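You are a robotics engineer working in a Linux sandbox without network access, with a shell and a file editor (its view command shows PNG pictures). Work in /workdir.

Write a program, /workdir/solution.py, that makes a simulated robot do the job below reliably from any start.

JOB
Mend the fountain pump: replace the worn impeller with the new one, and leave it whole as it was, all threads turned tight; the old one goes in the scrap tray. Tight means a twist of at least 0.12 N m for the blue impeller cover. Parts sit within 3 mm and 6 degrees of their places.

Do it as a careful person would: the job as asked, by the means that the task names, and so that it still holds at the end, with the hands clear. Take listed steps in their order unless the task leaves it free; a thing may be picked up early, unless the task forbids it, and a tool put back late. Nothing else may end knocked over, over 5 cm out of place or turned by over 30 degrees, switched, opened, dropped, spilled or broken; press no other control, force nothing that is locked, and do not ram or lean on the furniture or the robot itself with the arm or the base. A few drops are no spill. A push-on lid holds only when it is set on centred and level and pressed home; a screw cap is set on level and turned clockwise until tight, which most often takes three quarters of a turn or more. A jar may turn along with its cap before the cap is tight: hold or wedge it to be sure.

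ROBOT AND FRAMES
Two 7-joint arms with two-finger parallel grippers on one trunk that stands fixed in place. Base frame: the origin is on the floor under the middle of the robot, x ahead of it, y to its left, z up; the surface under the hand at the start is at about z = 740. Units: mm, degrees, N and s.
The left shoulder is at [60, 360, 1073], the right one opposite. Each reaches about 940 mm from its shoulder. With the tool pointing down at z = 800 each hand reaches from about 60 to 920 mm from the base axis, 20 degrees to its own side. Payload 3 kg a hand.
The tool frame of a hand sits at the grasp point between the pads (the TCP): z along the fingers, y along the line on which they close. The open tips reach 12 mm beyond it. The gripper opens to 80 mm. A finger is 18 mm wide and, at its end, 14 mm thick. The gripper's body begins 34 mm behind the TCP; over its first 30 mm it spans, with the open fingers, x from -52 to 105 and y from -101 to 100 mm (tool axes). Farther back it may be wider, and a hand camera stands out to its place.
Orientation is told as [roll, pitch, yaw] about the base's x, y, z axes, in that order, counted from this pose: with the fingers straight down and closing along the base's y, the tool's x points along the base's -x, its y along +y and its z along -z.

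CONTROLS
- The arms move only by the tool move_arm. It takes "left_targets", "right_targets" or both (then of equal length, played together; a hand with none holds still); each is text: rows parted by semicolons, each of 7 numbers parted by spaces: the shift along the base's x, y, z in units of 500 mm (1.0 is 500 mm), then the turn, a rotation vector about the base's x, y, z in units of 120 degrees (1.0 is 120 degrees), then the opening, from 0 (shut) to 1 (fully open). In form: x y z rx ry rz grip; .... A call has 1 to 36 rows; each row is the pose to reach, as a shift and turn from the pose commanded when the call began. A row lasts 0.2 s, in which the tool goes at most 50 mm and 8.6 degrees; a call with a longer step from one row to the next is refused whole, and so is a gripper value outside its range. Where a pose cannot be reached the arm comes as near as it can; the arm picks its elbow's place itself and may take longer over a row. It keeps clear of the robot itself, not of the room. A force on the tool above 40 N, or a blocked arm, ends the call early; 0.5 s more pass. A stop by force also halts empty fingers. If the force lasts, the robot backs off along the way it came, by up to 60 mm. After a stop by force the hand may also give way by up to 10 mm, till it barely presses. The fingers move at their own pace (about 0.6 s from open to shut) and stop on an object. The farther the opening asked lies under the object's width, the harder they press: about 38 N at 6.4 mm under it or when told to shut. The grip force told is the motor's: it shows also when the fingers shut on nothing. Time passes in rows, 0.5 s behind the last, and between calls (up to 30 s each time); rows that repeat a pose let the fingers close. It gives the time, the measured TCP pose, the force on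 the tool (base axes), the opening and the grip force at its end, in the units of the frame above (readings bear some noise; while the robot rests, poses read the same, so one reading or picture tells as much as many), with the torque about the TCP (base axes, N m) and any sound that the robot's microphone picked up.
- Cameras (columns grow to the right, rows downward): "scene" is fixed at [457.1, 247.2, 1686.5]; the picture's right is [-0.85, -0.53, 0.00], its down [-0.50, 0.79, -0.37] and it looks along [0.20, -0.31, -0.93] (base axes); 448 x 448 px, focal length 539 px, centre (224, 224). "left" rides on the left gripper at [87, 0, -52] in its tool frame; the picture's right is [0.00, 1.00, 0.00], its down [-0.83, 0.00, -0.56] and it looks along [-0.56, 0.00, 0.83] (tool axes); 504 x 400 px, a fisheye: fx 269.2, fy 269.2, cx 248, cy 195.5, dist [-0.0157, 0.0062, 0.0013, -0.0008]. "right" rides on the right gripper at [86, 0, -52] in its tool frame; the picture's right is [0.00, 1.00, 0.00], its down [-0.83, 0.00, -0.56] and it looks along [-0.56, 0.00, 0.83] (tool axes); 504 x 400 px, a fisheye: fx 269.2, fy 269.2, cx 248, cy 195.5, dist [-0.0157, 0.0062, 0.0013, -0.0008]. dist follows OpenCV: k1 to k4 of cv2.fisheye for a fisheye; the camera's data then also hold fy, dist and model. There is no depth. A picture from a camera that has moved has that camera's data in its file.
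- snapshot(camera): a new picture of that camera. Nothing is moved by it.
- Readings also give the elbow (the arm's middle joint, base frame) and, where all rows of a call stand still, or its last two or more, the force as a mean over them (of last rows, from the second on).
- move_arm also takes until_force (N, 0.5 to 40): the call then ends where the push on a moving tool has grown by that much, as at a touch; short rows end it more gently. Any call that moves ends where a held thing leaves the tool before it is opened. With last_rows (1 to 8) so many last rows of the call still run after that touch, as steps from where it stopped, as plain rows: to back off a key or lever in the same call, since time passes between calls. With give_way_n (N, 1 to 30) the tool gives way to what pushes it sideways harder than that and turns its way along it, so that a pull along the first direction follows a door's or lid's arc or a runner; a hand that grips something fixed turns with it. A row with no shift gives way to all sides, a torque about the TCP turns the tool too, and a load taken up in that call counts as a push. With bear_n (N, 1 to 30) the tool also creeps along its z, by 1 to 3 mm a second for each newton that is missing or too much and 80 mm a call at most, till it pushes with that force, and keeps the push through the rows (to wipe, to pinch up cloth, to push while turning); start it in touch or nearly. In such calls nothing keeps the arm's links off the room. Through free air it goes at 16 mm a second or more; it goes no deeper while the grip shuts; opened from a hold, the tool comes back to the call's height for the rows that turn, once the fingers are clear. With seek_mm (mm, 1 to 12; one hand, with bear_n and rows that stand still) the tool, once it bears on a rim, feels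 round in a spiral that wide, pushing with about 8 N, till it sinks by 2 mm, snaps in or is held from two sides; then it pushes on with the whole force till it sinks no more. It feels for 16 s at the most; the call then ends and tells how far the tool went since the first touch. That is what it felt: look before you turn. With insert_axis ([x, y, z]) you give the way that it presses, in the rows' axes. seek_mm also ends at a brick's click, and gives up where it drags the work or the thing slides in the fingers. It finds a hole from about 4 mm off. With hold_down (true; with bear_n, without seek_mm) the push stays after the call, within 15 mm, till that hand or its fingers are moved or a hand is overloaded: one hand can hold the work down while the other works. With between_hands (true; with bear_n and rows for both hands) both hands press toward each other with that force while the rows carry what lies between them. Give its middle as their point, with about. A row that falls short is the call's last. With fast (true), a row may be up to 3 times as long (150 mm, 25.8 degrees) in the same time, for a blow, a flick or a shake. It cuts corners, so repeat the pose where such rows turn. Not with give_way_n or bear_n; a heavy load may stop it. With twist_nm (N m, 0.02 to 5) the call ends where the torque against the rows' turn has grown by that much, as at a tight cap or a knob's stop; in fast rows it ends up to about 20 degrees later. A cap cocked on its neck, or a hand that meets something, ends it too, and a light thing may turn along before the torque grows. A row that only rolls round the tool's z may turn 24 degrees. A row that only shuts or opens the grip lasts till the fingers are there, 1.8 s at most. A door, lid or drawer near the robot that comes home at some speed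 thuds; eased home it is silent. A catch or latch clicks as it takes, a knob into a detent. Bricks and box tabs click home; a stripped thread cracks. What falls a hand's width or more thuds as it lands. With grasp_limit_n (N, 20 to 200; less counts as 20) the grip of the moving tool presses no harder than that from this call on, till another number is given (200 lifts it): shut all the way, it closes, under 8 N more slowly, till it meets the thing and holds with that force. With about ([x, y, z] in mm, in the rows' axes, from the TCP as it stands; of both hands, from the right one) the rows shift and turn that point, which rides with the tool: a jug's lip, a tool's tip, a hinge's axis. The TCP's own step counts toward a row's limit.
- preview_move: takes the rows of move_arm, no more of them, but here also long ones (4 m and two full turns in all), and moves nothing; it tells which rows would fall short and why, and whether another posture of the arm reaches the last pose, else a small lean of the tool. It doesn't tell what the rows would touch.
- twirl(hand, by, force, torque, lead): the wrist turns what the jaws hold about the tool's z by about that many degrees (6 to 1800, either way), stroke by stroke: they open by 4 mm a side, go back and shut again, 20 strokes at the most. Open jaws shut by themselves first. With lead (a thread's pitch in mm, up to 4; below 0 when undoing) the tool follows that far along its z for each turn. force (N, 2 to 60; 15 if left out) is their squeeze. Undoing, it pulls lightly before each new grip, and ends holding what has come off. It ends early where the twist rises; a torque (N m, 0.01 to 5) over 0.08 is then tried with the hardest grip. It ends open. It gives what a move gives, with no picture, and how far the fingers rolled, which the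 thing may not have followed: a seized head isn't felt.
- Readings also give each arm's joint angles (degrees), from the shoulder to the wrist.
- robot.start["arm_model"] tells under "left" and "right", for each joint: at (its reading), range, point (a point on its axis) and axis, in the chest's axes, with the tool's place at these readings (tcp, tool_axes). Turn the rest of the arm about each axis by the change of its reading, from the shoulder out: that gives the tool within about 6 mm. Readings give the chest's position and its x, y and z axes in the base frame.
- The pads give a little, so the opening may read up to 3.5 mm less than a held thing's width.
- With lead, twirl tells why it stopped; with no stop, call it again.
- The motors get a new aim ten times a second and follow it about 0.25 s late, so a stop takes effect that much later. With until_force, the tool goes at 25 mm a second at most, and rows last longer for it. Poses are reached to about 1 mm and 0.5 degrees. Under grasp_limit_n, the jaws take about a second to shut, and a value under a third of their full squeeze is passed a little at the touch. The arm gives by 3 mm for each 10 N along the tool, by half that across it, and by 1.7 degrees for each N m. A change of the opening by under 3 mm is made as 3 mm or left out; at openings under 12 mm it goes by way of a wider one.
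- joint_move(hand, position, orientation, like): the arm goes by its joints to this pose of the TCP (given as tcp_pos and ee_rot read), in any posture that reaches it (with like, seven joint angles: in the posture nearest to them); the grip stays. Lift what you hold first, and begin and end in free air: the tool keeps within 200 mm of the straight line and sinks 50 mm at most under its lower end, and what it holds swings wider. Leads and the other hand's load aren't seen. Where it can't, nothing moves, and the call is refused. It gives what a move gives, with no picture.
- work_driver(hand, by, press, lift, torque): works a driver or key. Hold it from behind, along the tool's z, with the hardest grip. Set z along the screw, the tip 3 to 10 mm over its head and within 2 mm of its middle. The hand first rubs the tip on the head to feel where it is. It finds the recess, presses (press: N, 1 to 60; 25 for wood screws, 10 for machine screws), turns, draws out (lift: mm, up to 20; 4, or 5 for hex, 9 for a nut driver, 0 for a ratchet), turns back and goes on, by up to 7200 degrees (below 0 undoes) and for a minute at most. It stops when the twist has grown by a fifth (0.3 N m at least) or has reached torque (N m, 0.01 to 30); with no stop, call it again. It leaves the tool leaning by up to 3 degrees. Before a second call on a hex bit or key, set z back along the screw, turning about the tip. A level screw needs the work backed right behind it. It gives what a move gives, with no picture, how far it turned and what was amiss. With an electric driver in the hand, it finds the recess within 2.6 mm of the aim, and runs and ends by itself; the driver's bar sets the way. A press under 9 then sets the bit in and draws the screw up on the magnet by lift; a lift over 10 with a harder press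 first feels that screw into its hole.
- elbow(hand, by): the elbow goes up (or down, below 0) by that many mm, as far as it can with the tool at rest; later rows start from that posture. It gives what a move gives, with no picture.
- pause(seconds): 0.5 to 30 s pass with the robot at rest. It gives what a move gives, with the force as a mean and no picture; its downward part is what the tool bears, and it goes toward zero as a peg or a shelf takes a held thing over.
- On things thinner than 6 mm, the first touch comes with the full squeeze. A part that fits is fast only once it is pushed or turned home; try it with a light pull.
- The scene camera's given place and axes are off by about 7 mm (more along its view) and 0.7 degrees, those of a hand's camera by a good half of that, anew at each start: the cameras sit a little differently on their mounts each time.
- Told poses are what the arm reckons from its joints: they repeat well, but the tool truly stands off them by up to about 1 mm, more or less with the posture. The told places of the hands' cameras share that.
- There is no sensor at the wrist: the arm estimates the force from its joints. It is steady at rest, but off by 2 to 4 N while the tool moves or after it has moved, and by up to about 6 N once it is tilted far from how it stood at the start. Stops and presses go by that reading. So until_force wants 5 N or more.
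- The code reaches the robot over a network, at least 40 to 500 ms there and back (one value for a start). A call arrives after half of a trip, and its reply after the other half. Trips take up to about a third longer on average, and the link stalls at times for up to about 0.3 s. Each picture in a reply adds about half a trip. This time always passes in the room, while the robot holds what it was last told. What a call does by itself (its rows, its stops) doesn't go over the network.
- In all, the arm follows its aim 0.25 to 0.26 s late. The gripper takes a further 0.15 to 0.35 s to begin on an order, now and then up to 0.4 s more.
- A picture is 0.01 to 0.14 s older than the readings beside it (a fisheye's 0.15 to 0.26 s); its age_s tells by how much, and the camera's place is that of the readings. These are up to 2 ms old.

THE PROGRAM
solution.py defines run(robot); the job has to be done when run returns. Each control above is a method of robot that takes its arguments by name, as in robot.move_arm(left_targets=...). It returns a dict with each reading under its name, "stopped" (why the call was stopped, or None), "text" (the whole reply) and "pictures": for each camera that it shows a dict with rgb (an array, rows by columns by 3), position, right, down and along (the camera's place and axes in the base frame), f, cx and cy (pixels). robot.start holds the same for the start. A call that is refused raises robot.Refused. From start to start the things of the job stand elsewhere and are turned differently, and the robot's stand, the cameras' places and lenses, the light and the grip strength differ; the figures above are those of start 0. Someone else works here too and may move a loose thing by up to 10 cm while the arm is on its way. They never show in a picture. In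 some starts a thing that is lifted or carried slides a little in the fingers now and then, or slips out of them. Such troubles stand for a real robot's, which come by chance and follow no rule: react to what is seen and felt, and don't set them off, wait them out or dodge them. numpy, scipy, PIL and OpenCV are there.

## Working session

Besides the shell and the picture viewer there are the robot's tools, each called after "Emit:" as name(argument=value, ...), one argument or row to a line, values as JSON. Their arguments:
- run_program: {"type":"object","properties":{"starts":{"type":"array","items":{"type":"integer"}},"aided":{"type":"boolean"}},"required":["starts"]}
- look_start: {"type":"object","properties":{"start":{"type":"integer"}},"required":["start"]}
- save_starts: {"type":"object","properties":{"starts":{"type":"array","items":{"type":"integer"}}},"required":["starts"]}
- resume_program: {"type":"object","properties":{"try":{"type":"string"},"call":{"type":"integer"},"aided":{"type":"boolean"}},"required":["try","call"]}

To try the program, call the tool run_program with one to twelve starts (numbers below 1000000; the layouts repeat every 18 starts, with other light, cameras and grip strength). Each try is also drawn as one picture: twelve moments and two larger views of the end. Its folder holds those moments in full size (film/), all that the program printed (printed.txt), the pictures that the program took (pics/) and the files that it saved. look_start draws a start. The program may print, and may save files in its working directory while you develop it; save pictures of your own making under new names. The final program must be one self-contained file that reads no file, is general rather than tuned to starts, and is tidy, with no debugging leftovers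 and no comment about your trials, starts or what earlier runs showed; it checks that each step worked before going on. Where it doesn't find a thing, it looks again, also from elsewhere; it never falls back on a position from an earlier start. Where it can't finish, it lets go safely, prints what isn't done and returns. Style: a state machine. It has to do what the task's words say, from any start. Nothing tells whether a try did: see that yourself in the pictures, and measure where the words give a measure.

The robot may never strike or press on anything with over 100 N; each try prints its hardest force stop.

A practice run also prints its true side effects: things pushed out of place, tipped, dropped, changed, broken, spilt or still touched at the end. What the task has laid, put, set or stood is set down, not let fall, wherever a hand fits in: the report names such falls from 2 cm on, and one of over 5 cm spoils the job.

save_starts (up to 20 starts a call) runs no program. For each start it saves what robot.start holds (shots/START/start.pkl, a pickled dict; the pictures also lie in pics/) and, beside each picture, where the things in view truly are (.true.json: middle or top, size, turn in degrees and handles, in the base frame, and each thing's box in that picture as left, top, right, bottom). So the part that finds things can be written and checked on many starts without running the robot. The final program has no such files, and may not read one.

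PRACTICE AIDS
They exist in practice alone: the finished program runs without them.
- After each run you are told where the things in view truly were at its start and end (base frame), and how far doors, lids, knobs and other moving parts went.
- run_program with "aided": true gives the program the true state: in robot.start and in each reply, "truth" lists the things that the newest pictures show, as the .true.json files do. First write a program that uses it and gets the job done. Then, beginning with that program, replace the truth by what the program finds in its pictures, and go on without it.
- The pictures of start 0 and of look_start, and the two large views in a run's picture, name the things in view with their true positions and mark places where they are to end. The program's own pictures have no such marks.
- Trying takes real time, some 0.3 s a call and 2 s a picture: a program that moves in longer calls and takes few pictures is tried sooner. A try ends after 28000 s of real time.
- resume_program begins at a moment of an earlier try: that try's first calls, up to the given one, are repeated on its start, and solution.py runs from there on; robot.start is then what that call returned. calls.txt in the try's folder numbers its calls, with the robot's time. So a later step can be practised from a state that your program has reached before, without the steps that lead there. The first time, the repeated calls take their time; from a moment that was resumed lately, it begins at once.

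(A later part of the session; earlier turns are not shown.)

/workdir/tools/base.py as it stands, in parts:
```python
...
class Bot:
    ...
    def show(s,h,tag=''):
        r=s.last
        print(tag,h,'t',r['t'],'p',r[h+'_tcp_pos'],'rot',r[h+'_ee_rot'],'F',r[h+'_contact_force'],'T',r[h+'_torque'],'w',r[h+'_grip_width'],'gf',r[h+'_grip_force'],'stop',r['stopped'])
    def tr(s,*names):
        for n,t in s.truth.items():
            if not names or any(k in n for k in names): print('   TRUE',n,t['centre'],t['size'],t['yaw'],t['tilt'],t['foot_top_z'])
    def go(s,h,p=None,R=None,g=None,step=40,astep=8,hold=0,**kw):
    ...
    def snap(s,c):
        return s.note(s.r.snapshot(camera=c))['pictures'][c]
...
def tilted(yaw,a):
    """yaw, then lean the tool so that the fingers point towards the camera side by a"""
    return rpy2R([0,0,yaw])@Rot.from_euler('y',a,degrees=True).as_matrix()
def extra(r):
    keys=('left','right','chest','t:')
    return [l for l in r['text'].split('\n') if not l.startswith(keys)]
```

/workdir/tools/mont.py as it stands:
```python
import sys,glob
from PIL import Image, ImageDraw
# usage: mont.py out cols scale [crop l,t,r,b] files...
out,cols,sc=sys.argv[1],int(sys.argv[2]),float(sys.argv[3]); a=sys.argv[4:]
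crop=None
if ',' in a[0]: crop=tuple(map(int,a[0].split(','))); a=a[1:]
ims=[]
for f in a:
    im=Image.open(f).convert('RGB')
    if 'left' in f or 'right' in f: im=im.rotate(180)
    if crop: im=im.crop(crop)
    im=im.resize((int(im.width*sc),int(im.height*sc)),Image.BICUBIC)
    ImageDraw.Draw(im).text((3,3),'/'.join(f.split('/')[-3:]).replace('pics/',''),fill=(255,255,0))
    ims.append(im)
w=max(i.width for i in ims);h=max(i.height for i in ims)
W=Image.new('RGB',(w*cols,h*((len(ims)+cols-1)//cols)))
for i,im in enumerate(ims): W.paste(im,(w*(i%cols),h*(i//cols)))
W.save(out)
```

Emit:
run_program(
  starts=[0],
  aided=true,
)

```text
start 0: the program ran to its end; ended at 83 s after 56 calls; force stops 1, the hardest at 40 N; side effects: none; picture: runs/009_start0/film.png
truly, at the start (base frame, mm): fountain pump middle [624.0, 87.0, 784.0], turned -93.0 degrees; new impeller middle [717.0, 59.0, 773.0], turned -88.0 degrees; blue impeller cover middle [625.0, 109.0, 810.0], turned -93.0 degrees; grey strainer cage middle [625.0, 109.0, 819.0], turned -93.0 degrees; scrap tray top [655.0, -156.0, 744.0], turned -77.0 degrees; scrap tray middle [655.0, -156.0, 757.0], turned -77.0 degrees; leaflet middle [938.0, -19.0, 873.0], turned -91.0 degrees
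truly, at the end (base frame, mm): fountain pump middle [624.0, 87.0, 784.0], turned -93.0 degrees; new impeller middle [717.0, 59.0, 773.0], turned -88.0 degrees; blue impeller cover middle [625.0, 109.0, 810.0], turned -93.0 degrees; grey strainer cage middle [625.0, 109.0, 819.0], turned -93.0 degrees; scrap tray top [655.0, -156.0, 744.0], turned -77.0 degrees; scrap tray middle [655.0, -156.0, 757.0], turned -77.0 degrees
28.0] F [0.8, -0.9, -1.1] T [0.09, -0.02, -0.27] w 80.0 gf 0.1 stop None
 right t 73.8 p [480.6, -22.0, 790.2] rot [0.3, 72.5, -89.2] F [-2.4, -0.5, 5.6] T [-0.08, 0.14, -0.07] w 80.0 gf 0.0 stop None
42 left t 74.8 p [480.5, 39.9, 826.9] rot [0.1, 0.0, -131.9] F [-0.4, -0.5, -0.4] T [0.07, -0.17, -0.16] w 80.0 gf 0.0 stop None
 right t 74.8 p [480.6, -21.9, 790.2] rot [0.4, 72.5, -89.2] F [-2.3, -0.5, 5.4] T [-0.06, 0.15, -0.07] w 80.0 gf 0.0 stop None
46 left t 75.7 p [480.5, 39.9, 827.0] rot [0.1, 0.0, -136.1] F [0.0, -0.2, -0.6] T [0.11, -0.1, -0.04] w 80.0 gf 0.0 stop None
 right t 75.7 p [480.6, -22.0, 790.1] rot [0.3, 72.5, -89.2] F [-2.5, -0.5, 5.7] T [-0.09, 0.14, -0.06] w 80.0 gf 0.1 stop None
50 left t 76.7 p [480.4, 39.8, 827.1] rot [0.1, 0.1, -140.1] F [0.0, -0.6, -1.1] T [0.11, -0.18, -0.09] w 80.0 gf 0.2 stop None
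 right t 76.7 p [480.6, -22.0, 790.1] rot [0.3, 72.5, -89.2] F [-2.4, -0.4, 5.4] T [-0.06, 0.15, -0.06] w 80.0 gf 0.0 stop None
54 left t 77.6 p [480.0, 39.4, 827.1] rot [0.1, 0.1, -144.0] F [0.4, -0.9, -1.5] T [0.19, -0.08, -0.25] w 80.0 gf 0.0 stop None
 right t 77.6 p [480.6, -22.0, 790.1] rot [0.3, 72.5, -89.2] F [-2.3, -0.4, 5.6] T [-0.08, 0.15, -0.06] w 80.0 gf 0.0 stop None
58 left t 78.7 p [480.1, 39.5, 827.2] rot [0.1, 0.1, -148.0] F [0.2, -0.7, -0.8] T [0.2, -0.11, -0.28] w 80.0 gf 0.1 stop None
 right t 78.7 p [480.6, -22.0, 790.1] rot [0.3, 72.5, -89.2] F [-2.5, -0.4, 5.4] T [-0.07, 0.13, -0.08] w 80.0 gf 0.0 stop None
62 left t 79.7 p [479.9, 39.4, 827.2] rot [0.1, 0.1, -151.9] F [-0.4, -0.4, -0.5] T [0.2, -0.09, -0.28] w 80.0 gf 0.0 stop None
 right t 79.7 p [480.6, -22.0, 790.1] rot [0.3, 72.5, -89.2] F [-2.3, -0.6, 5.5] T [-0.06, 0.14, -0.06] w 80.0 gf 0.0 stop None
66 left t 80.6 p [479.7, 39.1, 827.4] rot [0.1, 0.1, -155.9] F [0.2, 0.0, -1.0] T [0.07, -0.11, -0.33] w 80.0 gf 0.0 stop None
 right t 80.6 p [480.6, -22.0, 790.1] rot [0.3, 72.5, -89.2] F [-2.3, -0.3, 5.5] T [-0.08, 0.15, -0.06] w 80.0 gf 0.0 stop None
70 left t 81.6 p [481.5, 40.0, 827.2] rot [-0.1, -0.3, -159.4] F [3.0, -1.0, -0.4] T [0.16, 0.08, 0.01] w 80.0 gf 0.1 stop None
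 right t 81.6 p [479.6, -21.8, 789.6] rot [1.9, 72.5, -87.8] F [-3.8, -0.6, 6.2] T [-0.14, -0.17, 0.04] w 80.0 gf 0.1 stop None
74 left t 82.6 p [482.3, 40.3, 827.2] rot [0.0, -1.0, -162.8] F [7.1, 0.2, -1.2] T [0.1, 0.59, 0.45] w 80.0 gf 0.0 stop None
 right t 82.6 p [478.3, -21.4, 789.8] rot [5.1, 72.5, -84.9] F [-8.2, -1.3, 5.3] T [0.03, -0.72, -0.19] w 80.0 gf 0.2 stop None
```

```bash
cd /workdir; cat runs/009_start0/printed.txt | cut -c1-150 | sed 's/stop None//'
```

```text
a=0 right t 3.1 p [480.3, -20.5, 829.7] rot [-0.1, 0.0, -90.0] F [-0.2, 1.2, 0.0] T [-0.07, -0.05, -0.02] w 80.0 gf 0.1 
  hit right t 7.3 p [480.6, -20.5, 752.8] rot [0.0, 0.0, -89.9] F [-2.1, -1.4, 1.8] T [0.22, -0.23, 0.15] w 80.0 gf 0.1 stop stopped in row 18 (right 
a=45 right t 10.3 p [479.8, -19.8, 829.8] rot [0.0, 45.1, -90.3] F [-2.3, 0.2, 2.7] T [0.06, -0.08, -0.04] w 80.0 gf 0.1 
  hit right t 14.1 p [479.4, -19.8, 755.3] rot [0.0, 45.1, -90.4] F [-0.6, 0.0, 4.2] T [0.07, 0.08, 0.18] w 79.8 gf 0.0 stop stopped in row 17 (right 
a=60 right t 16.3 p [480.3, -19.7, 829.7] rot [-0.2, 59.9, -90.1] F [-1.6, 0.3, 3.1] T [0.01, 0.05, 0.08] w 80.0 gf 0.0 
  hit right t 19.9 p [480.2, -19.9, 762.2] rot [-0.1, 59.5, -90.1] F [-3.8, -1.7, 5.8] T [-0.09, 0.05, -0.09] w 80.0 gf 0.1 stop stopped in row 15 (ri
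a=66 right t 21.8 p [479.6, -19.6, 831.0] rot [0.5, 66.7, -89.6] F [-3.0, 0.6, 3.7] T [0.05, 0.04, -0.2] w 80.0 gf 0.1 
  hit right t 25.2 p [480.7, -19.8, 769.9] rot [0.3, 66.5, -89.8] F [-1.3, -0.9, 5.4] T [0.09, 0.03, 0.07] w 80.0 gf 0.0 stop stopped in row 14 (right
a=72 right t 27.1 p [479.3, -19.4, 830.8] rot [-0.7, 72.0, -90.4] F [-2.1, -1.0, 2.7] T [0.2, 0.18, 0.01] w 80.0 gf 0.0 
  hit right t 30.3 p [479.5, -19.6, 775.6] rot [-0.7, 71.9, -90.4] F [-3.4, -0.7, 4.6] T [0.09, 0.1, 0.02] w 80.0 gf 0.0 stop stopped in row 13 (right
a=76 right t 32.2 p [479.8, -20.8, 830.7] rot [1.0, 76.3, -89.2] F [-2.5, -1.3, 3.6] T [0.14, 0.04, -0.13] w 80.0 gf 0.1 
  hit right t 35.2 p [479.7, -20.1, 779.9] rot [0.5, 76.1, -89.7] F [-2.7, -0.5, 7.0] T [-0.29, 0.05, 0.0] w 80.0 gf 0.1 stop stopped in row 12 (right
a=82 right t 37.1 p [480.0, -20.2, 830.6] rot [-1.0, 81.9, -91.0] F [-1.8, -1.0, 3.6] T [0.11, 0.18, -0.03] w 80.0 gf 0.1 
  hit right t 39.8 p [479.7, -20.2, 785.2] rot [-1.0, 81.6, -91.1] F [-2.6, -0.3, 6.9] T [-0.13, 0.19, -0.04] w 80.0 gf 0.0 stop stopped in row 11 (ri
 left t 53.7 p [480.3, 39.4, 826.8] rot [0.0, 0.0, -89.8] F [0.8, -0.4, 0.1] T [0.12, 0.07, 0.01] w 80.0 gf 0.1 
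 right t 53.7 p [480.5, -21.9, 790.0] rot [0.3, 72.5, -89.2] F [-2.1, -0.6, 4.5] T [0.07, 0.11, -0.09] w 80.0 gf 0.1 
30 left t 56.1 p [480.2, 39.4, 826.9] rot [-0.2, -0.2, -60.1] F [0.8, -0.1, -1.5] T [-0.09, 0.03, -0.06] w 80.0 gf 0.0 
 right t 56.1 p [480.5, -22.0, 790.0] rot [0.3, 72.5, -89.3] F [-1.8, -0.6, 4.5] T [0.01, 0.06, -0.05] w 80.0 gf 0.0 
34 left t 57.1 p [480.1, 39.4, 826.8] rot [-0.2, -0.2, -55.9] F [0.5, 0.2, -0.1] T [-0.09, -0.14, -0.12] w 80.0 gf 0.3 
 right t 57.1 p [480.5, -21.9, 790.0] rot [0.3, 72.5, -89.2] F [-1.7, -0.6, 4.4] T [0.0, 0.06, -0.04] w 80.0 gf 0.0 
38 left t 58.1 p [480.2, 39.6, 826.8] rot [-0.2, -0.2, -51.8] F [-0.5, -0.4, -0.6] T [0.02, -0.05, -0.25] w 80.0 gf 0.1 
 right t 58.1 p [480.5, -21.9, 790.0] rot [0.3, 72.5, -89.3] F [-1.8, -0.4, 4.7] T [-0.02, 0.06, -0.03] w 80.0 gf 0.2 
42 left t 59.0 p [480.3, 39.7, 826.8] rot [-0.2, -0.2, -48.2] F [0.0, -0.8, -1.0] T [0.22, -0.03, -0.21] w 80.0 gf 0.0 
 right t 59.0 p [480.5, -22.0, 790.0] rot [0.3, 72.5, -89.2] F [-1.8, -0.7, 4.6] T [0.0, 0.06, -0.03] w 80.0 gf 0.0 
46 left t 60.0 p [480.3, 39.8, 826.6] rot [-0.2, -0.2, -44.1] F [1.1, -0.6, -0.9] T [0.19, 0.15, -0.17] w 80.0 gf 0.1 
 right t 60.0 p [480.5, -22.0, 790.1] rot [0.4, 72.5, -89.2] F [-1.8, -0.8, 4.8] T [-0.02, 0.08, -0.03] w 80.0 gf 0.1 
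50 left t 61.0 p [480.3, 39.9, 826.6] rot [-0.2, -0.1, -40.3] F [0.5, -0.1, -1.0] T [0.1, 0.12, -0.08] w 80.0 gf 0.0 
 right t 61.0 p [480.5, -22.0, 790.0] rot [0.3, 72.5, -89.3] F [-1.6, -0.8, 4.7] T [0.01, 0.09, 0.0] w 80.0 gf 0.0 
54 left t 61.9 p [480.1, 40.0, 826.6] rot [-0.3, -0.1, -36.0] F [0.1, -0.9, -0.6] T [0.14, 0.09, -0.1] w 80.0 gf 0.0 
 right t 61.9 p [480.5, -22.0, 790.0] rot [0.3, 72.5, -89.3] F [-1.8, -0.7, 4.5] T [0.01, 0.08, -0.02] w 80.0 gf 0.0 
58 left t 62.9 p [480.1, 40.1, 826.5] rot [-0.3, -0.1, -31.9] F [0.4, -1.2, 0.1] T [0.3, 0.14, -0.12] w 80.0 gf 0.2 
 right t 62.9 p [480.5, -21.9, 790.0] rot [0.3, 72.5, -89.3] F [-1.6, -0.5, 4.6] T [0.0, 0.08, -0.01] w 80.0 gf 0.1 
62 left t 63.9 p [480.0, 39.8, 826.6] rot [-0.3, -0.1, -27.9] F [-0.1, -0.7, -0.8] T [0.13, 0.13, -0.14] w 80.0 gf 0.0 
 right t 63.9 p [480.5, -22.0, 790.0] rot [0.3, 72.5, -89.2] F [-1.7, -0.6, 4.7] T [0.0, 0.08, -0.01] w 80.0 gf 0.1 
66 left t 64.8 p [479.9, 39.9, 826.4] rot [-0.3, -0.1, -24.1] F [0.1, -0.5, -0.5] T [0.0, 0.27, -0.14] w 80.0 gf 0.0 
 right t 64.8 p [480.5, -22.0, 790.0] rot [0.3, 72.5, -89.2] F [-1.6, -0.6, 4.7] T [-0.01, 0.09, 0.0] w 80.0 gf 0.0 
70 left t 65.8 p [479.7, 40.1, 826.2] rot [-0.3, -0.3, -20.3] F [-1.9, -0.1, -0.9] T [0.21, 0.05, -0.29] w 80.0 gf 0.1 
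 right t 65.8 p [480.8, -22.1, 790.2] rot [-0.6, 72.6, -90.1] F [-0.6, -1.2, 4.7] T [0.05, 0.27, 0.01] w 80.0 gf 0.1 
74 left t 66.8 p [478.5, 39.3, 826.7] rot [0.0, -0.6, -16.9] F [-4.9, 1.2, -0.8] T [-0.01, -0.15, -0.58] w 80.0 gf 0.1 
 right t 66.8 p [482.6, -23.2, 790.1] rot [-2.9, 72.8, -92.3] F [2.9, -2.4, 3.9] T [0.26, 0.73, 0.06] w 80.0 gf 0.1 
78 left t 67.7 p [477.4, 38.8, 826.4] rot [-0.2, -1.2, -13.4] F [-8.5, 0.7, 0.0] T [-0.03, -0.54, -0.94] w 80.0 gf 0.0 
 right t 67.7 p [484.1, -23.7, 790.5] rot [-5.5, 72.7, -94.7] F [7.4, -2.5, 3.2] T [0.19, 1.1, 0.15] w 80.0 gf 0.2 
30 left t 71.8 p [480.3, 39.6, 827.0] rot [0.2, 0.1, -120.2] F [0.7, 0.5, -1.8] T [-0.03, 0.02, -0.26] w 80.0 gf 0.1 
 right t 71.8 p [480.6, -22.0, 790.1] rot [0.3, 72.5, -89.2] F [-2.5, -0.5, 5.4] T [-0.04, 0.13, -0.07] w 80.0 gf 0.0 
34 left t 72.8 p [480.3, 39.7, 827.1] rot [0.2, 0.2, -124.0] F [1.0, -0.5, -1.8] T [0.05, -0.05, -0.26] w 80.0 gf 0.2 
 right t 72.8 p [480.6, -22.0, 790.1] rot [0.3, 72.5, -89.2] F [-2.4, -0.4, 5.4] T [-0.04, 0.15, -0.06] w 80.0 gf 0.0 
38 left t 73.8 p [480.2, 39.6, 827.0] rot [0.0, -0.3, -128.0] F [0.8, -0.9, -1.1] T [0.09, -0.02, -0.27] w 80.0 gf 0.1 
 right t 73.8 p [480.6, -22.0, 790.2] rot [0.3, 72.5, -89.2] F [-2.4, -0.5, 5.6] T [-0.08, 0.14, -0.07] w 80.0 gf 0.0 
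42 left t 74.8 p [480.5, 39.9, 826.9] rot [0.1, 0.0, -131.9] F [-0.4, -0.5, -0.4] T [0.07, -0.17, -0.16] w 80.0 gf 0.0 
 right t 74.8 p [480.6, -21.9, 790.2] rot [0.4, 72.5, -89.2] F [-2.3, -0.5, 5.4] T [-0.06, 0.15, -0.07] w 80.0 gf 0.0 
46 left t 75.7 p [480.5, 39.9, 827.0] rot [0.1, 0.0, -136.1] F [0.0, -0.2, -0.6] T [0.11, -0.1, -0.04] w 80.0 gf 0.0 
 right t 75.7 p [480.6, -22.0, 790.1] rot [0.3, 72.5, -89.2] F [-2.5, -0.5, 5.7] T [-0.09, 0.14, -0.06] w 80.0 gf 0.1 
50 left t 76.7 p [480.4, 39.8, 827.1] rot [0.1, 0.1, -140.1] F [0.0, -0.6, -1.1] T [0.11, -0.18, -0.09] w 80.0 gf 0.2 
 right t 76.7 p [480.6, -22.0, 790.1] rot [0.3, 72.5, -89.2] F [-2.4, -0.4, 5.4] T [-0.06, 0.15, -0.06] w 80.0 gf 0.0 
54 left t 77.6 p [480.0, 39.4, 827.1] rot [0.1, 0.1, -144.0] F [0.4, -0.9, -1.5] T [0.19, -0.08, -0.25] w 80.0 gf 0.0 
 right t 77.6 p [480.6, -22.0, 790.1] rot [0.3, 72.5, -89.2] F [-2.3, -0.4, 5.6] T [-0.08, 0.15, -0.06] w 80.0 gf 0.0 
58 left t 78.7 p [480.1, 39.5, 827.2] rot [0.1, 0.1, -148.0] F [0.2, -0.7, -0.8] T [0.2, -0.11, -0.28] w 80.0 gf 0.1 
 right t 78.7 p [480.6, -22.0, 790.1] rot [0.3, 72.5, -89.2] F [-2.5, -0.4, 5.4] T [-0.07, 0.13, -0.08] w 80.0 gf 0.0 
62 left t 79.7 p [479.9, 39.4, 827.2] rot [0.1, 0.1, -151.9] F [-0.4, -0.4, -0.5] T [0.2, -0.09, -0.28] w 80.0 gf 0.0 
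 right t 79.7 p [480.6, -22.0, 790.1] rot [0.3, 72.5, -89.2] F [-2.3, -0.6, 5.5] T [-0.06, 0.14, -0.06] w 80.0 gf 0.0 
66 left t 80.6 p [479.7, 39.1, 827.4] rot [0.1, 0.1, -155.9] F [0.2, 0.0, -1.0] T [0.07, -0.11, -0.33] w 80.0 gf 0.0 
 right t 80.6 p [480.6, -22.0, 790.1] rot [0.3, 72.5, -89.2] F [-2.3, -0.3, 5.5] T [-0.08, 0.15, -0.06] w 80.0 gf 0.0 
70 left t 81.6 p [481.5, 40.0, 827.2] rot [-0.1, -0.3, -159.4] F [3.0, -1.0, -0.4] T [0.16, 0.08, 0.01] w 80.0 gf 0.1 
 right t 81.6 p [479.6, -21.8, 789.6] rot [1.9, 72.5, -87.8] F [-3.8, -0.6, 6.2] T [-0.14, -0.17, 0.04] w 80.0 gf 0.1 
74 left t 82.6 p [482.3, 40.3, 827.2] rot [0.0, -1.0, -162.8] F [7.1, 0.2, -1.2] T [0.1, 0.59, 0.45] w 80.0 gf 0.0 
 right t 82.6 p [478.3, -21.4, 789.8] rot [5.1, 72.5, -84.9] F [-8.2, -1.3, 5.3] T [0.03, -0.72, -0.19] w 80.0 gf 0.2 
```

```bash
cd /workdir; cat tools/base.py > solution.py; cat >> solution.py <<'E'
def run(robot):
    b=Bot(robot); T=b.truth; h='left'; b.g={'left':0,'right':0}
    W=np.array([479.5,40.2,0.]); yaw=-90
    b.go(h,W+[0,0,860],step=5); b.snap('right'); b.go(h,R=[0,0,yaw]); b.snap(h)
    b.go(h,[420,320,860]); b.snap('right'); b.go(h,[420,320,762],step=20); b.go(h,[420,320,752],step=1.5,until_force=6); b.show(h,'down')
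    b.go(h,g=1); b.go(h,[420,320,860]); b.snap(h); b.tr('cover')
    b.go(h,W+[0,0,900],hold=1); b.snap(h); b.go(h,W+[0,0,860],g=0.4,hold=1); b.snap(h); b.tr('worn')
    b.go(h,W+[0,0,826],step=5,until_force=10); b.show(h,'at stem'); b.snap(h)
    b.go(h,g=0); b.show(h,'grip'); b.snap(h); b.snap('right')
    for i in range(12):
        r=b.go(h,b.p[h]+[0,0,1.5],hold=2); b.show(h,'up'); print(extra(r))
    b.go(h,W+[0,0,885],step=5); b.show(h); b.snap(h); b.snap('right'); b.tr('worn')
    b.go(h,[520,200,885]); b.snap('right'); b.go(h,[520,200,806],step=20); b.go(h,[520,200,792],step=1.5,until_force=6); b.show(h,'down')
    b.go(h,g=0.5); b.go(h,[520,200,880]); b.snap(h); b.tr('worn')
    b.go(h,W+[0,0,900],g=1,hold=1); b.snap(h); b.go(h,W+[0,0,860],hold=1); b.snap(h)
    b.go(h,W+[0,-30,860],tilted(yaw,-20),hold=1); b.snap(h)
    b.go(h,W+[0,0,900],[0,0,yaw])
    N=np.array([717,59,0.])
    b.go(h,N+[0,0,870],[0,0,-30],g=0.5,hold=1); b.snap(h); b.go(h,N+[0,0,800],step=10); b.snap(h); b.go(h,g=0); b.show(h,'grip'); b.snap(h)
    b.go(h,N+[0,0,890]); b.go(h,W+[0,0,890],[0,0,yaw],hold=1); b.snap(h); b.snap('right'); b.tr('new','pump'); b.show(h)
E
```

```text
(no output)
```

Emit:
resume_program(
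  try="008_start0",
  call=92,
  aided=true,
)

```text
start 0: the program ran to its end; ended at 173 s after 59 calls; force stops 0; side effects: fp body is still touched; fp impeller is still touched; picture: runs/010_start0/film.png
truly, at the start (base frame, mm): fountain pump middle [624.0, 87.0, 784.0], turned -93.0 degrees; new impeller middle [717.0, 59.0, 773.0], turned -88.0 degrees; blue impeller cover middle [625.0, 109.0, 810.0], turned -93.0 degrees; grey strainer cage middle [625.0, 109.0, 819.0], turned -93.0 degrees; scrap tray top [655.0, -156.0, 744.0], turned -77.0 degrees; scrap tray middle [655.0, -156.0, 757.0], turned -77.0 degrees; leaflet middle [938.0, -19.0, 873.0], turned -91.0 degrees
truly, at the end (base frame, mm): fountain pump middle [479.0, 17.0, 784.0], turned -90.0 degrees; new impeller middle [479.0, 40.0, 863.0], turned -148.0 degrees; blue impeller cover middle [420.0, 321.0, 752.0], turned 76.0 degrees; grey strainer cage middle [420.0, 221.0, 761.0], turned -90.0 degrees; worn impeller middle [519.0, 200.0, 773.0], turned -90.0 degrees; scrap tray top [655.0, -156.0, 744.0], turned -77.0 degrees; scrap tray middle [655.0, -156.0, 757.0], turned -77.0 degrees
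06] w 12.5 gf 38.0 stop None
[]
up left t 135.6 p [479.1, 40.7, 828.8] rot [-0.4, 0.1, -89.9] F [1.0, -0.4, -1.6] T [-0.03, 0.23, 0.05] w 12.5 gf 38.5 stop None
[]
up left t 136.8 p [478.9, 40.9, 830.1] rot [-0.4, 0.1, -89.9] F [0.6, -0.2, -2.1] T [0.0, 0.13, 0.07] w 12.5 gf 38.1 stop None
[]
up left t 138.0 p [479.0, 40.9, 831.2] rot [-0.4, 0.1, -89.9] F [0.0, -0.2, -2.4] T [-0.02, 0.09, 0.05] w 12.5 gf 38.1 stop None
[]
up left t 139.1 p [478.8, 40.8, 833.5] rot [-0.3, 0.1, -89.9] F [0.3, -0.2, -2.3] T [0.04, 0.02, 0.01] w 12.5 gf 37.4 stop None
[]
up left t 140.3 p [478.8, 40.7, 834.3] rot [-0.3, 0.1, -89.9] F [0.8, -0.5, -2.2] T [0.03, 0.07, -0.01] w 12.5 gf 38.1 stop None
[]
up left t 141.5 p [478.9, 40.7, 836.1] rot [-0.3, 0.0, -89.9] F [0.0, -0.6, -2.2] T [0.03, 0.04, 0.02] w 12.5 gf 38.2 stop None
[]
up left t 142.6 p [479.0, 40.9, 837.3] rot [-0.3, 0.1, -89.9] F [-0.2, -0.1, -2.2] T [-0.03, 0.04, 0.0] w 12.5 gf 38.4 stop None
[]
up left t 143.8 p [479.0, 40.9, 839.2] rot [-0.3, 0.0, -89.9] F [-0.4, -0.3, -2.5] T [-0.1, 0.01, 0.07] w 12.5 gf 38.4 stop None
[]
up left t 145.0 p [478.8, 41.0, 840.5] rot [-0.3, 0.0, -89.9] F [-0.3, -0.4, -2.3] T [-0.12, -0.01, 0.06] w 12.5 gf 38.1 stop None
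[]
up left t 146.1 p [478.7, 40.8, 842.4] rot [-0.3, 0.0, -89.9] F [-0.4, 0.0, -2.2] T [-0.09, -0.07, 0.11] w 12.5 gf 37.8 stop None
[]
up left t 147.3 p [478.9, 40.9, 843.1] rot [-0.4, 0.1, -89.9] F [0.0, -0.1, -2.0] T [-0.08, 0.06, 0.09] w 12.5 gf 38.2 stop None
[]
 left t 149.7 p [479.0, 40.6, 884.8] rot [-0.3, 0.1, -89.9] F [-0.9, -0.2, -2.1] T [-0.1, -0.08, 0.03] w 12.5 gf 37.8 stop None
   TRUE worn impeller [479.0, 40.0, 858.0] [30.0, 30.0, 66.0] -90.0 0 [825.0, 891.0]
down left t 154.9 p [519.7, 200.2, 799.8] rot [0.0, -0.1, -90.0] F [0.0, -0.4, 0.7] T [-0.02, 0.26, -0.11] w 12.5 gf 37.8 stop stopped in row 7 (left hand): the force on the tool changed by as much as was asked; the commanded pose now lies on the row's line, as far along as the tool got
   TRUE worn impeller [519.0, 200.0, 773.0] [30.0, 30.0, 66.0] -90.0 0 [740.0, 806.0]
grip left t 168.9 p [717.0, 59.2, 800.3] rot [-0.1, 0.3, -30.0] F [0.0, -0.6, -0.1] T [-0.04, -0.09, 0.04] w 12.5 gf 37.7 stop None
   TRUE fountain pump [479.0, 17.0, 784.0] [113.0, 58.0, 88.0] -90.0 0 [740.0, 828.0]
   TRUE new impeller [479.0, 40.0, 863.0] [30.0, 30.0, 66.0] -148.0 0 [830.0, 896.0]
 left t 172.6 p [478.9, 40.6, 889.7] rot [-0.1, 0.2, -89.9] F [0.2, -0.9, -1.8] T [0.1, -0.18, -0.06] w 12.5 gf 38.0 stop None
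```

```bash
cd /workdir; cat runs/010_start0/printed.txt | cut -c1-150 | sed 's/stop None//'; tail -1 runs/010_start0/calls.txt;  python3 tools/mont.py view/a.png 4 1.0 $(ls runs/010_start0/pics/*t.png | tail -20)
```

```text
down left t 123.4 p [420.7, 319.9, 756.4] rot [-0.2, 0.0, -89.8] F [-0.2, 0.0, 0.6] T [-0.05, 0.05, 0.14] w 46.7 gf 38.0 stop stopped in row 6 (left h
   TRUE blue impeller cover [420.0, 321.0, 752.0] [48.0, 48.0, 24.0] 76.0 0 [740.0, 764.0]
   TRUE worn impeller [479.0, 41.0, 799.0] [30.0, 30.0, 66.0] -90.0 0 [766.0, 832.0]
at stem left t 131.8 p [479.1, 40.7, 825.9] rot [-0.4, 0.0, -89.9] F [0.2, -1.3, 0.5] T [0.09, 0.05, 0.05] w 32.3 gf 0.0 
grip left t 133.1 p [479.1, 40.7, 826.0] rot [-0.3, 0.1, -89.9] F [1.3, -1.6, 0.6] T [0.07, 0.0, 0.05] w 12.5 gf 37.5 
up left t 134.5 p [479.1, 41.0, 827.1] rot [-0.4, 0.0, -89.9] F [0.9, -1.1, -0.4] T [0.05, 0.15, 0.06] w 12.5 gf 38.0 
[]
up left t 135.6 p [479.1, 40.7, 828.8] rot [-0.4, 0.1, -89.9] F [1.0, -0.4, -1.6] T [-0.03, 0.23, 0.05] w 12.5 gf 38.5 
[]
up left t 136.8 p [478.9, 40.9, 830.1] rot [-0.4, 0.1, -89.9] F [0.6, -0.2, -2.1] T [0.0, 0.13, 0.07] w 12.5 gf 38.1 
[]
up left t 138.0 p [479.0, 40.9, 831.2] rot [-0.4, 0.1, -89.9] F [0.0, -0.2, -2.4] T [-0.02, 0.09, 0.05] w 12.5 gf 38.1 
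[]
up left t 139.1 p [478.8, 40.8, 833.5] rot [-0.3, 0.1, -89.9] F [0.3, -0.2, -2.3] T [0.04, 0.02, 0.01] w 12.5 gf 37.4 
[]
up left t 140.3 p [478.8, 40.7, 834.3] rot [-0.3, 0.1, -89.9] F [0.8, -0.5, -2.2] T [0.03, 0.07, -0.01] w 12.5 gf 38.1 
[]
up left t 141.5 p [478.9, 40.7, 836.1] rot [-0.3, 0.0, -89.9] F [0.0, -0.6, -2.2] T [0.03, 0.04, 0.02] w 12.5 gf 38.2 
[]
up left t 142.6 p [479.0, 40.9, 837.3] rot [-0.3, 0.1, -89.9] F [-0.2, -0.1, -2.2] T [-0.03, 0.04, 0.0] w 12.5 gf 38.4 
[]
up left t 143.8 p [479.0, 40.9, 839.2] rot [-0.3, 0.0, -89.9] F [-0.4, -0.3, -2.5] T [-0.1, 0.01, 0.07] w 12.5 gf 38.4 
[]
up left t 145.0 p [478.8, 41.0, 840.5] rot [-0.3, 0.0, -89.9] F [-0.3, -0.4, -2.3] T [-0.12, -0.01, 0.06] w 12.5 gf 38.1 
[]
up left t 146.1 p [478.7, 40.8, 842.4] rot [-0.3, 0.0, -89.9] F [-0.4, 0.0, -2.2] T [-0.09, -0.07, 0.11] w 12.5 gf 37.8 
[]
up left t 147.3 p [478.9, 40.9, 843.1] rot [-0.4, 0.1, -89.9] F [0.0, -0.1, -2.0] T [-0.08, 0.06, 0.09] w 12.5 gf 38.2 
[]
 left t 149.7 p [479.0, 40.6, 884.8] rot [-0.3, 0.1, -89.9] F [-0.9, -0.2, -2.1] T [-0.1, -0.08, 0.03] w 12.5 gf 37.8 
   TRUE worn impeller [479.0, 40.0, 858.0] [30.0, 30.0, 66.0] -90.0 0 [825.0, 891.0]
down left t 154.9 p [519.7, 200.2, 799.8] rot [0.0, -0.1, -90.0] F [0.0, -0.4, 0.7] T [-0.02, 0.26, -0.11] w 12.5 gf 37.8 stop stopped in row 7 (left 
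   TRUE worn impeller [519.0, 200.0, 773.0] [30.0, 30.0, 66.0] -90.0 0 [740.0, 806.0]
grip left t 168.9 p [717.0, 59.2, 800.3] rot [-0.1, 0.3, -30.0] F [0.0, -0.6, -0.1] T [-0.04, -0.09, 0.04] w 12.5 gf 37.7 
   TRUE fountain pump [479.0, 17.0, 784.0] [113.0, 58.0, 88.0] -90.0 0 [740.0, 828.0]
   TRUE new impeller [479.0, 40.0, 863.0] [30.0, 30.0, 66.0] -148.0 0 [830.0, 896.0]
 left t 172.6 p [478.9, 40.6, 889.7] rot [-0.1, 0.2, -89.9] F [0.2, -0.9, -1.8] T [0.1, -0.18, -0.06] w 12.5 gf 38.0 
151 172.7 s snapshot
```

View /workdir/view/a.png

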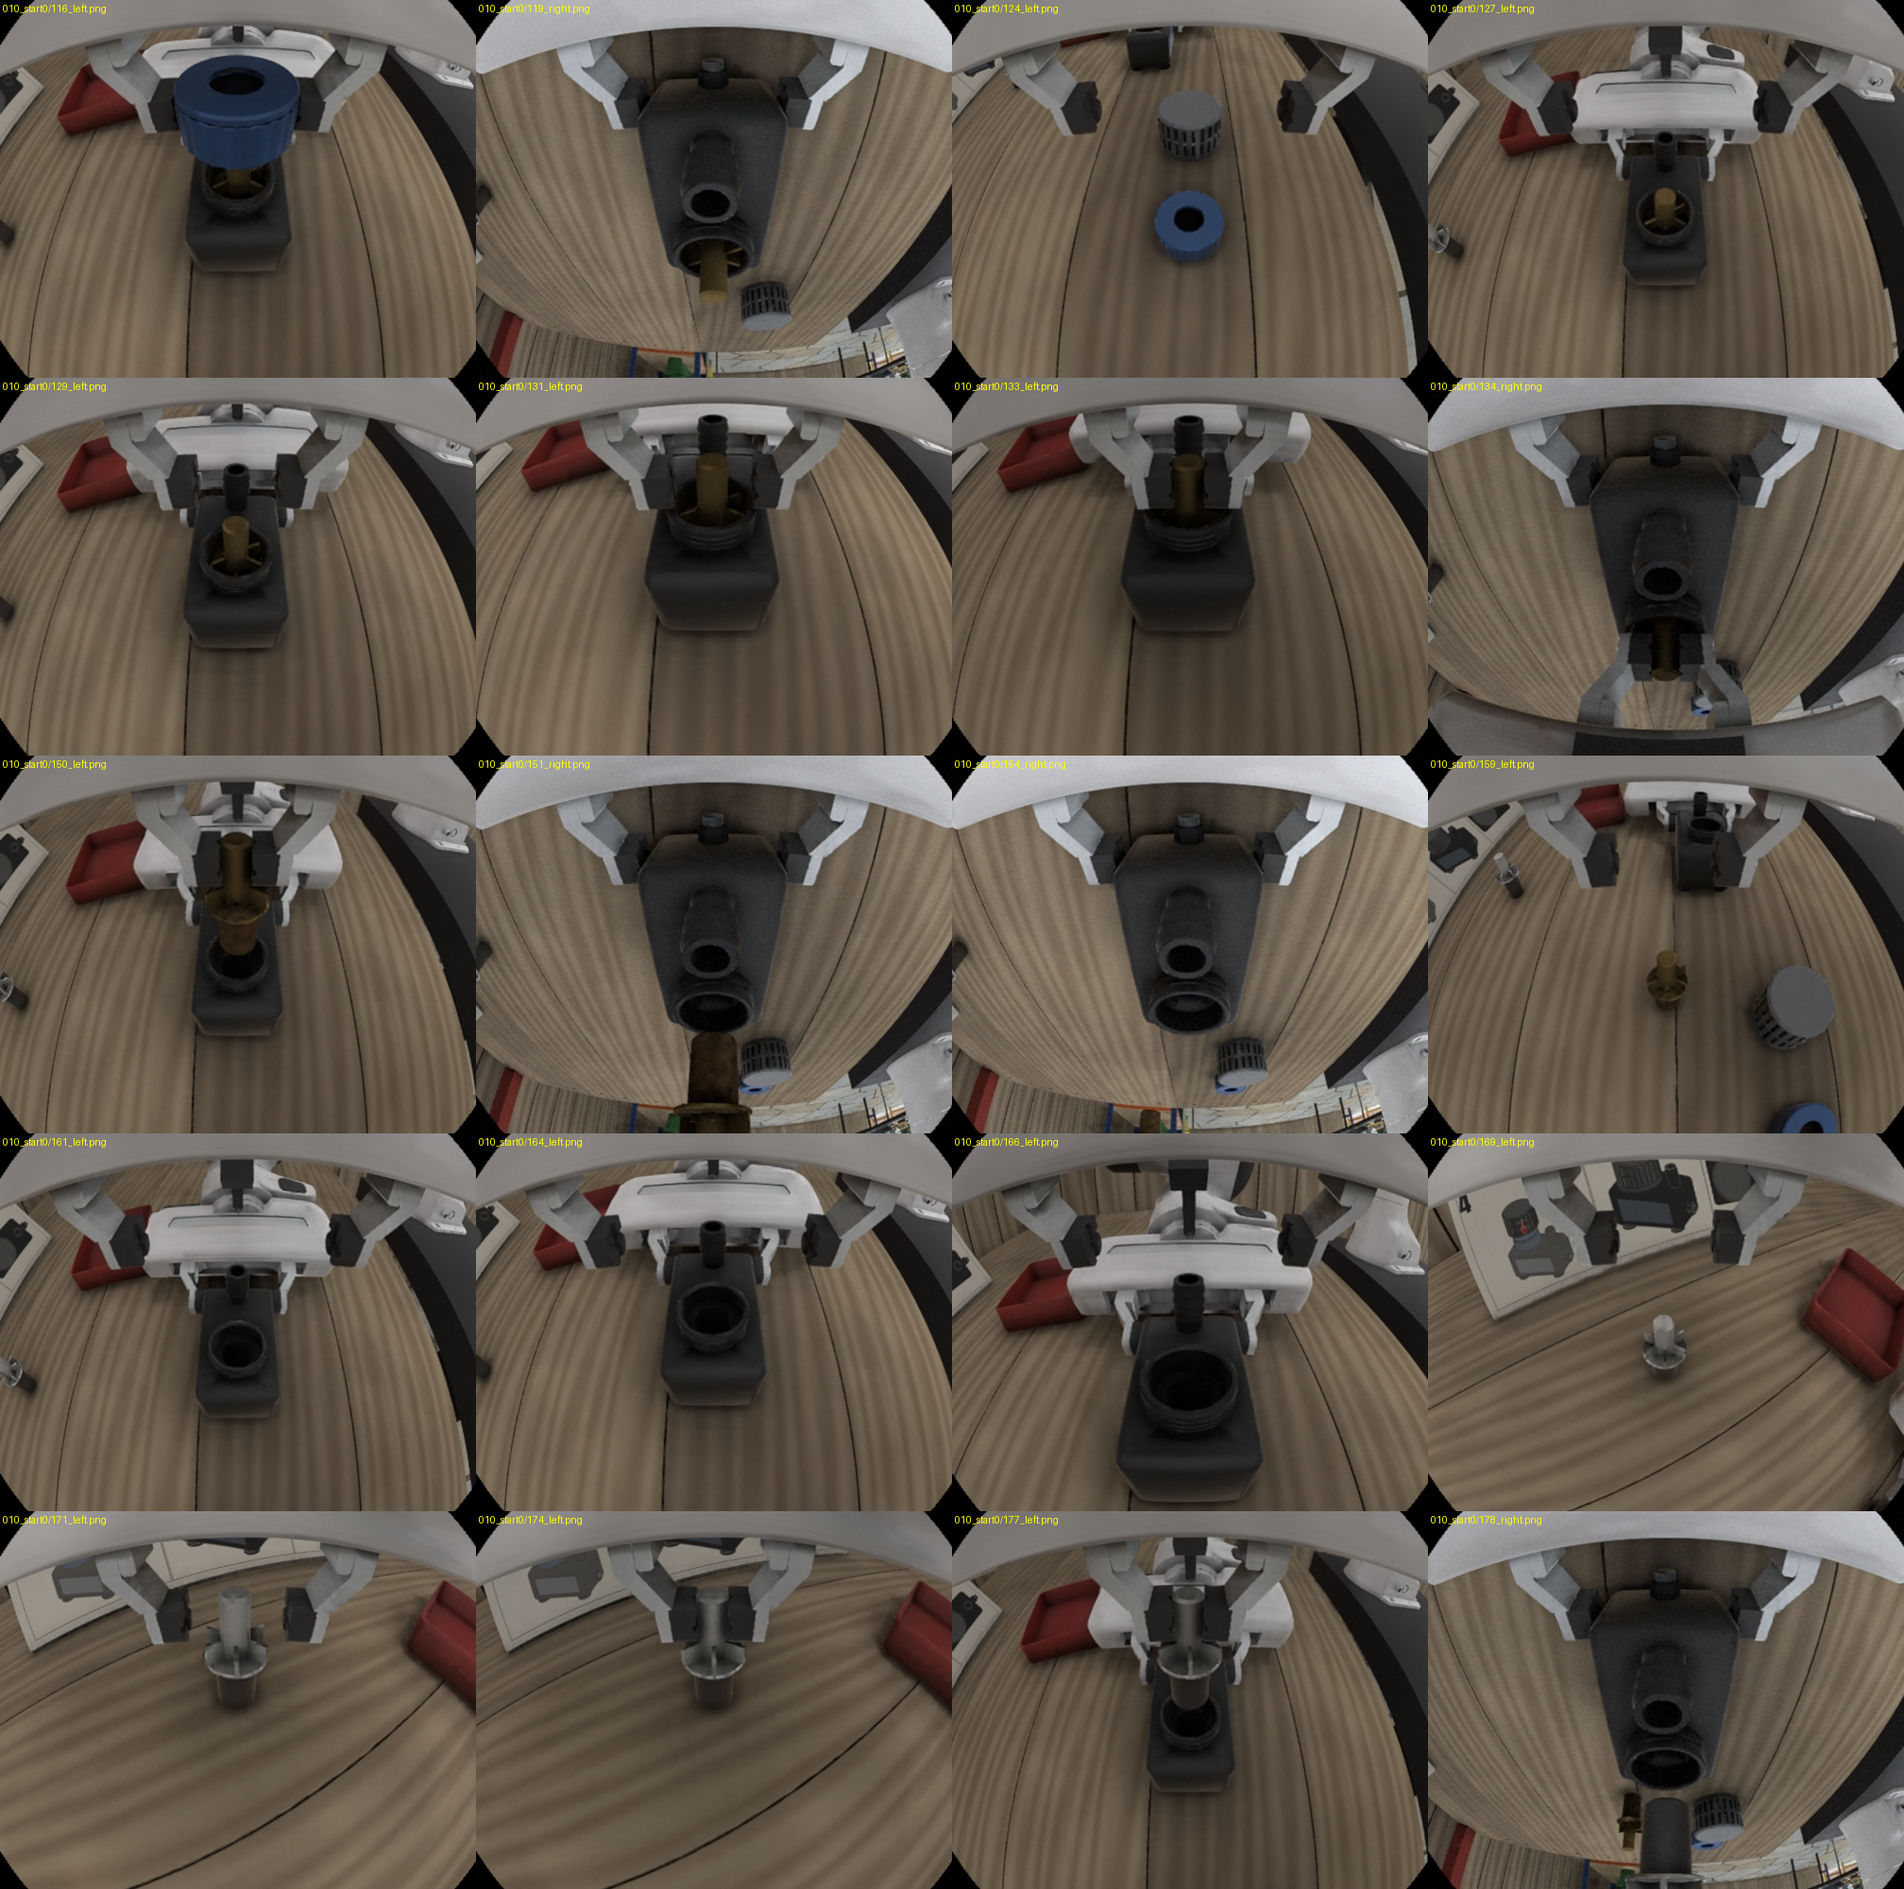

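```bash
cd /workdir; cat tools/base.py > solution.py; cat >> solution.py <<'E'
def run(robot):
    b=Bot(robot); T=b.truth; h='left'; b.g={'left':0,'right':0}
    W=np.array([479.2,40.2,0.]); yaw=-90
    for d in ([1.5,0],[-1.5,0],[0,1.5],[0,-1.5],[2.5,0],[0,2.5],[0,-2.5],[0,0]):
        P=W+[d[0],d[1],0]
        b.go(h,P+[0,0,866],step=10,hold=1); b.show(h,str(d))
        r=b.go(h,P+[0,0,820],step=2.5,until_force=7); b.show(h,'   '); print(extra(r))
        b.snap(h); b.tr('new')
    b.go(h,g=0.4); b.go(h,W+[0,0,880]); b.snap(h); b.snap('right'); b.tr('new')
    V=np.array([420,321,0.])
    b.go(h,V+[0,0,880],g=0.9); b.go(h,V+[0,0,756.5],step=20); b.go(h,g=0); b.show(h,'grip'); b.go(h,V+[0,0,860])
    b.go(h,W+[0,0,860]); b.snap(h); b.snap('right'); b.tr('cover')
    for d in ([1.5,0],[0,1.5],[0,-1.5],[2.5,0],[0,2.5],[0,-2.5],[0,0]):
        P=W+[d[0],d[1],0]
        b.go(h,P+[0,0,836],step=10,hold=1); b.show(h,str(d))
        r=b.go(h,P+[0,0,810],step=2,until_force=7); b.show(h,'   '); print(extra(r))
        b.snap(h); b.snap('right'); b.tr('cover')
        if d!=[0,0]: b.go(h,P+[0,0,836],step=5,until_force=10); b.show(h,'  up')
E
```

```text
(no output)
```

Emit:
resume_program(
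  try="010_start0",
  call=151,
  aided=true,
)

```text
start 0: the program ran to its end; ended at 265 s after 69 calls; force stops 0; side effects: fp body is still touched; fp cover is still touched; picture: runs/011_start0/film.png
truly, at the start (base frame, mm): fountain pump middle [624.0, 87.0, 784.0], turned -93.0 degrees; new impeller middle [717.0, 59.0, 773.0], turned -88.0 degrees; blue impeller cover middle [625.0, 109.0, 810.0], turned -93.0 degrees; grey strainer cage middle [625.0, 109.0, 819.0], turned -93.0 degrees; scrap tray top [655.0, -156.0, 744.0], turned -77.0 degrees; scrap tray middle [655.0, -156.0, 757.0], turned -77.0 degrees; leaflet middle [938.0, -19.0, 873.0], turned -91.0 degrees
truly, at the end (base frame, mm): fountain pump middle [478.0, 16.0, 784.0], turned -90.0 degrees; new impeller middle [694.0, 44.0, 755.0], turned -141.0 degrees; blue impeller cover middle [479.0, 39.0, 815.0], turned 76.0 degrees; grey strainer cage middle [420.0, 221.0, 761.0], turned -90.0 degrees; worn impeller middle [519.0, 200.0, 773.0], turned -90.0 degrees; scrap tray top [655.0, -156.0, 744.0], turned -77.0 degrees; scrap tray middle [655.0, -156.0, 757.0], turned -77.0 degrees
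-0.2, -1.5] T [0.02, 0.1, -0.09] w 46.7 gf 38.1 stop None
[0, 2.5] left t 253.4 p [479.4, 42.2, 836.2] rot [0.3, -0.4, -47.7] F [1.0, -0.9, -0.7] T [0.1, 0.18, -0.11] w 46.7 gf 37.4 stop None
    left t 255.2 p [480.1, 42.6, 828.6] rot [0.3, -0.4, -47.7] F [0.6, -0.8, 0.1] T [0.24, 0.17, -0.03] w 46.7 gf 37.0 stop stopped in row 6 (left hand): the force on the tool changed by as much as was asked; the commanded pose now lies on the row's line, as far along as the tool got
["stopped in row 6 (left hand): the force on the tool changed by as much as was asked; the commanded pose now lies on the row's line, as far along as the tool got"]
   TRUE blue impeller cover [480.0, 42.0, 824.0] [48.0, 48.0, 24.0] 76.0 0 [812.0, 836.0]
  up left t 256.4 p [478.6, 43.0, 835.6] rot [0.3, -0.4, -47.6] F [0.2, -0.1, -1.4] T [0.02, 0.04, -0.03] w 46.7 gf 37.5 stop None
[0, -2.5] left t 257.4 p [478.8, 37.7, 835.6] rot [0.3, -0.4, -47.7] F [-0.3, 0.8, -1.0] T [0.1, -0.01, 0.01] w 46.7 gf 37.0 stop None
    left t 259.9 p [478.4, 37.4, 819.2] rot [0.2, -0.4, -47.7] F [-0.8, -0.2, 2.4] T [0.11, 0.26, -0.04] w 46.7 gf 37.2 stop stopped in row 10 (left hand): the force on the tool changed by as much as was asked; the commanded pose now lies on the row's line, as far along as the tool got
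["stopped in row 10 (left hand): the force on the tool changed by as much as was asked; the commanded pose now lies on the row's line, as far along as the tool got"]
   TRUE blue impeller cover [478.0, 37.0, 815.0] [48.0, 48.0, 24.0] 76.0 0 [803.0, 827.0]
  up left t 261.3 p [479.0, 38.0, 820.8] rot [0.3, -0.4, -47.6] F [-2.4, -0.3, 0.7] T [-0.14, 0.14, 0.0] w 46.7 gf 37.8 stop stopped in row 3 (left hand): the force on the tool changed by as much as was asked; the commanded pose now lies on the row's line, as far along as the tool got
[0, 0] left t 262.5 p [479.0, 39.9, 836.0] rot [0.3, -0.4, -47.7] F [0.1, 0.1, -2.1] T [0.04, 0.12, -0.12] w 46.7 gf 37.6 stop None
    left t 265.1 p [478.6, 39.3, 819.2] rot [0.3, -0.4, -47.6] F [-0.1, -1.1, 1.7] T [0.08, 0.02, 0.1] w 46.7 gf 37.0 stop stopped in row 10 (left hand): the force on the tool changed by as much as was asked; the commanded pose now lies on the row's line, as far along as the tool got
["stopped in row 10 (left hand): the force on the tool changed by as much as was asked; the commanded pose now lies on the row's line, as far along as the tool got"]
   TRUE blue impeller cover [479.0, 39.0, 815.0] [48.0, 48.0, 24.0] 76.0 0 [803.0, 827.0]
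```

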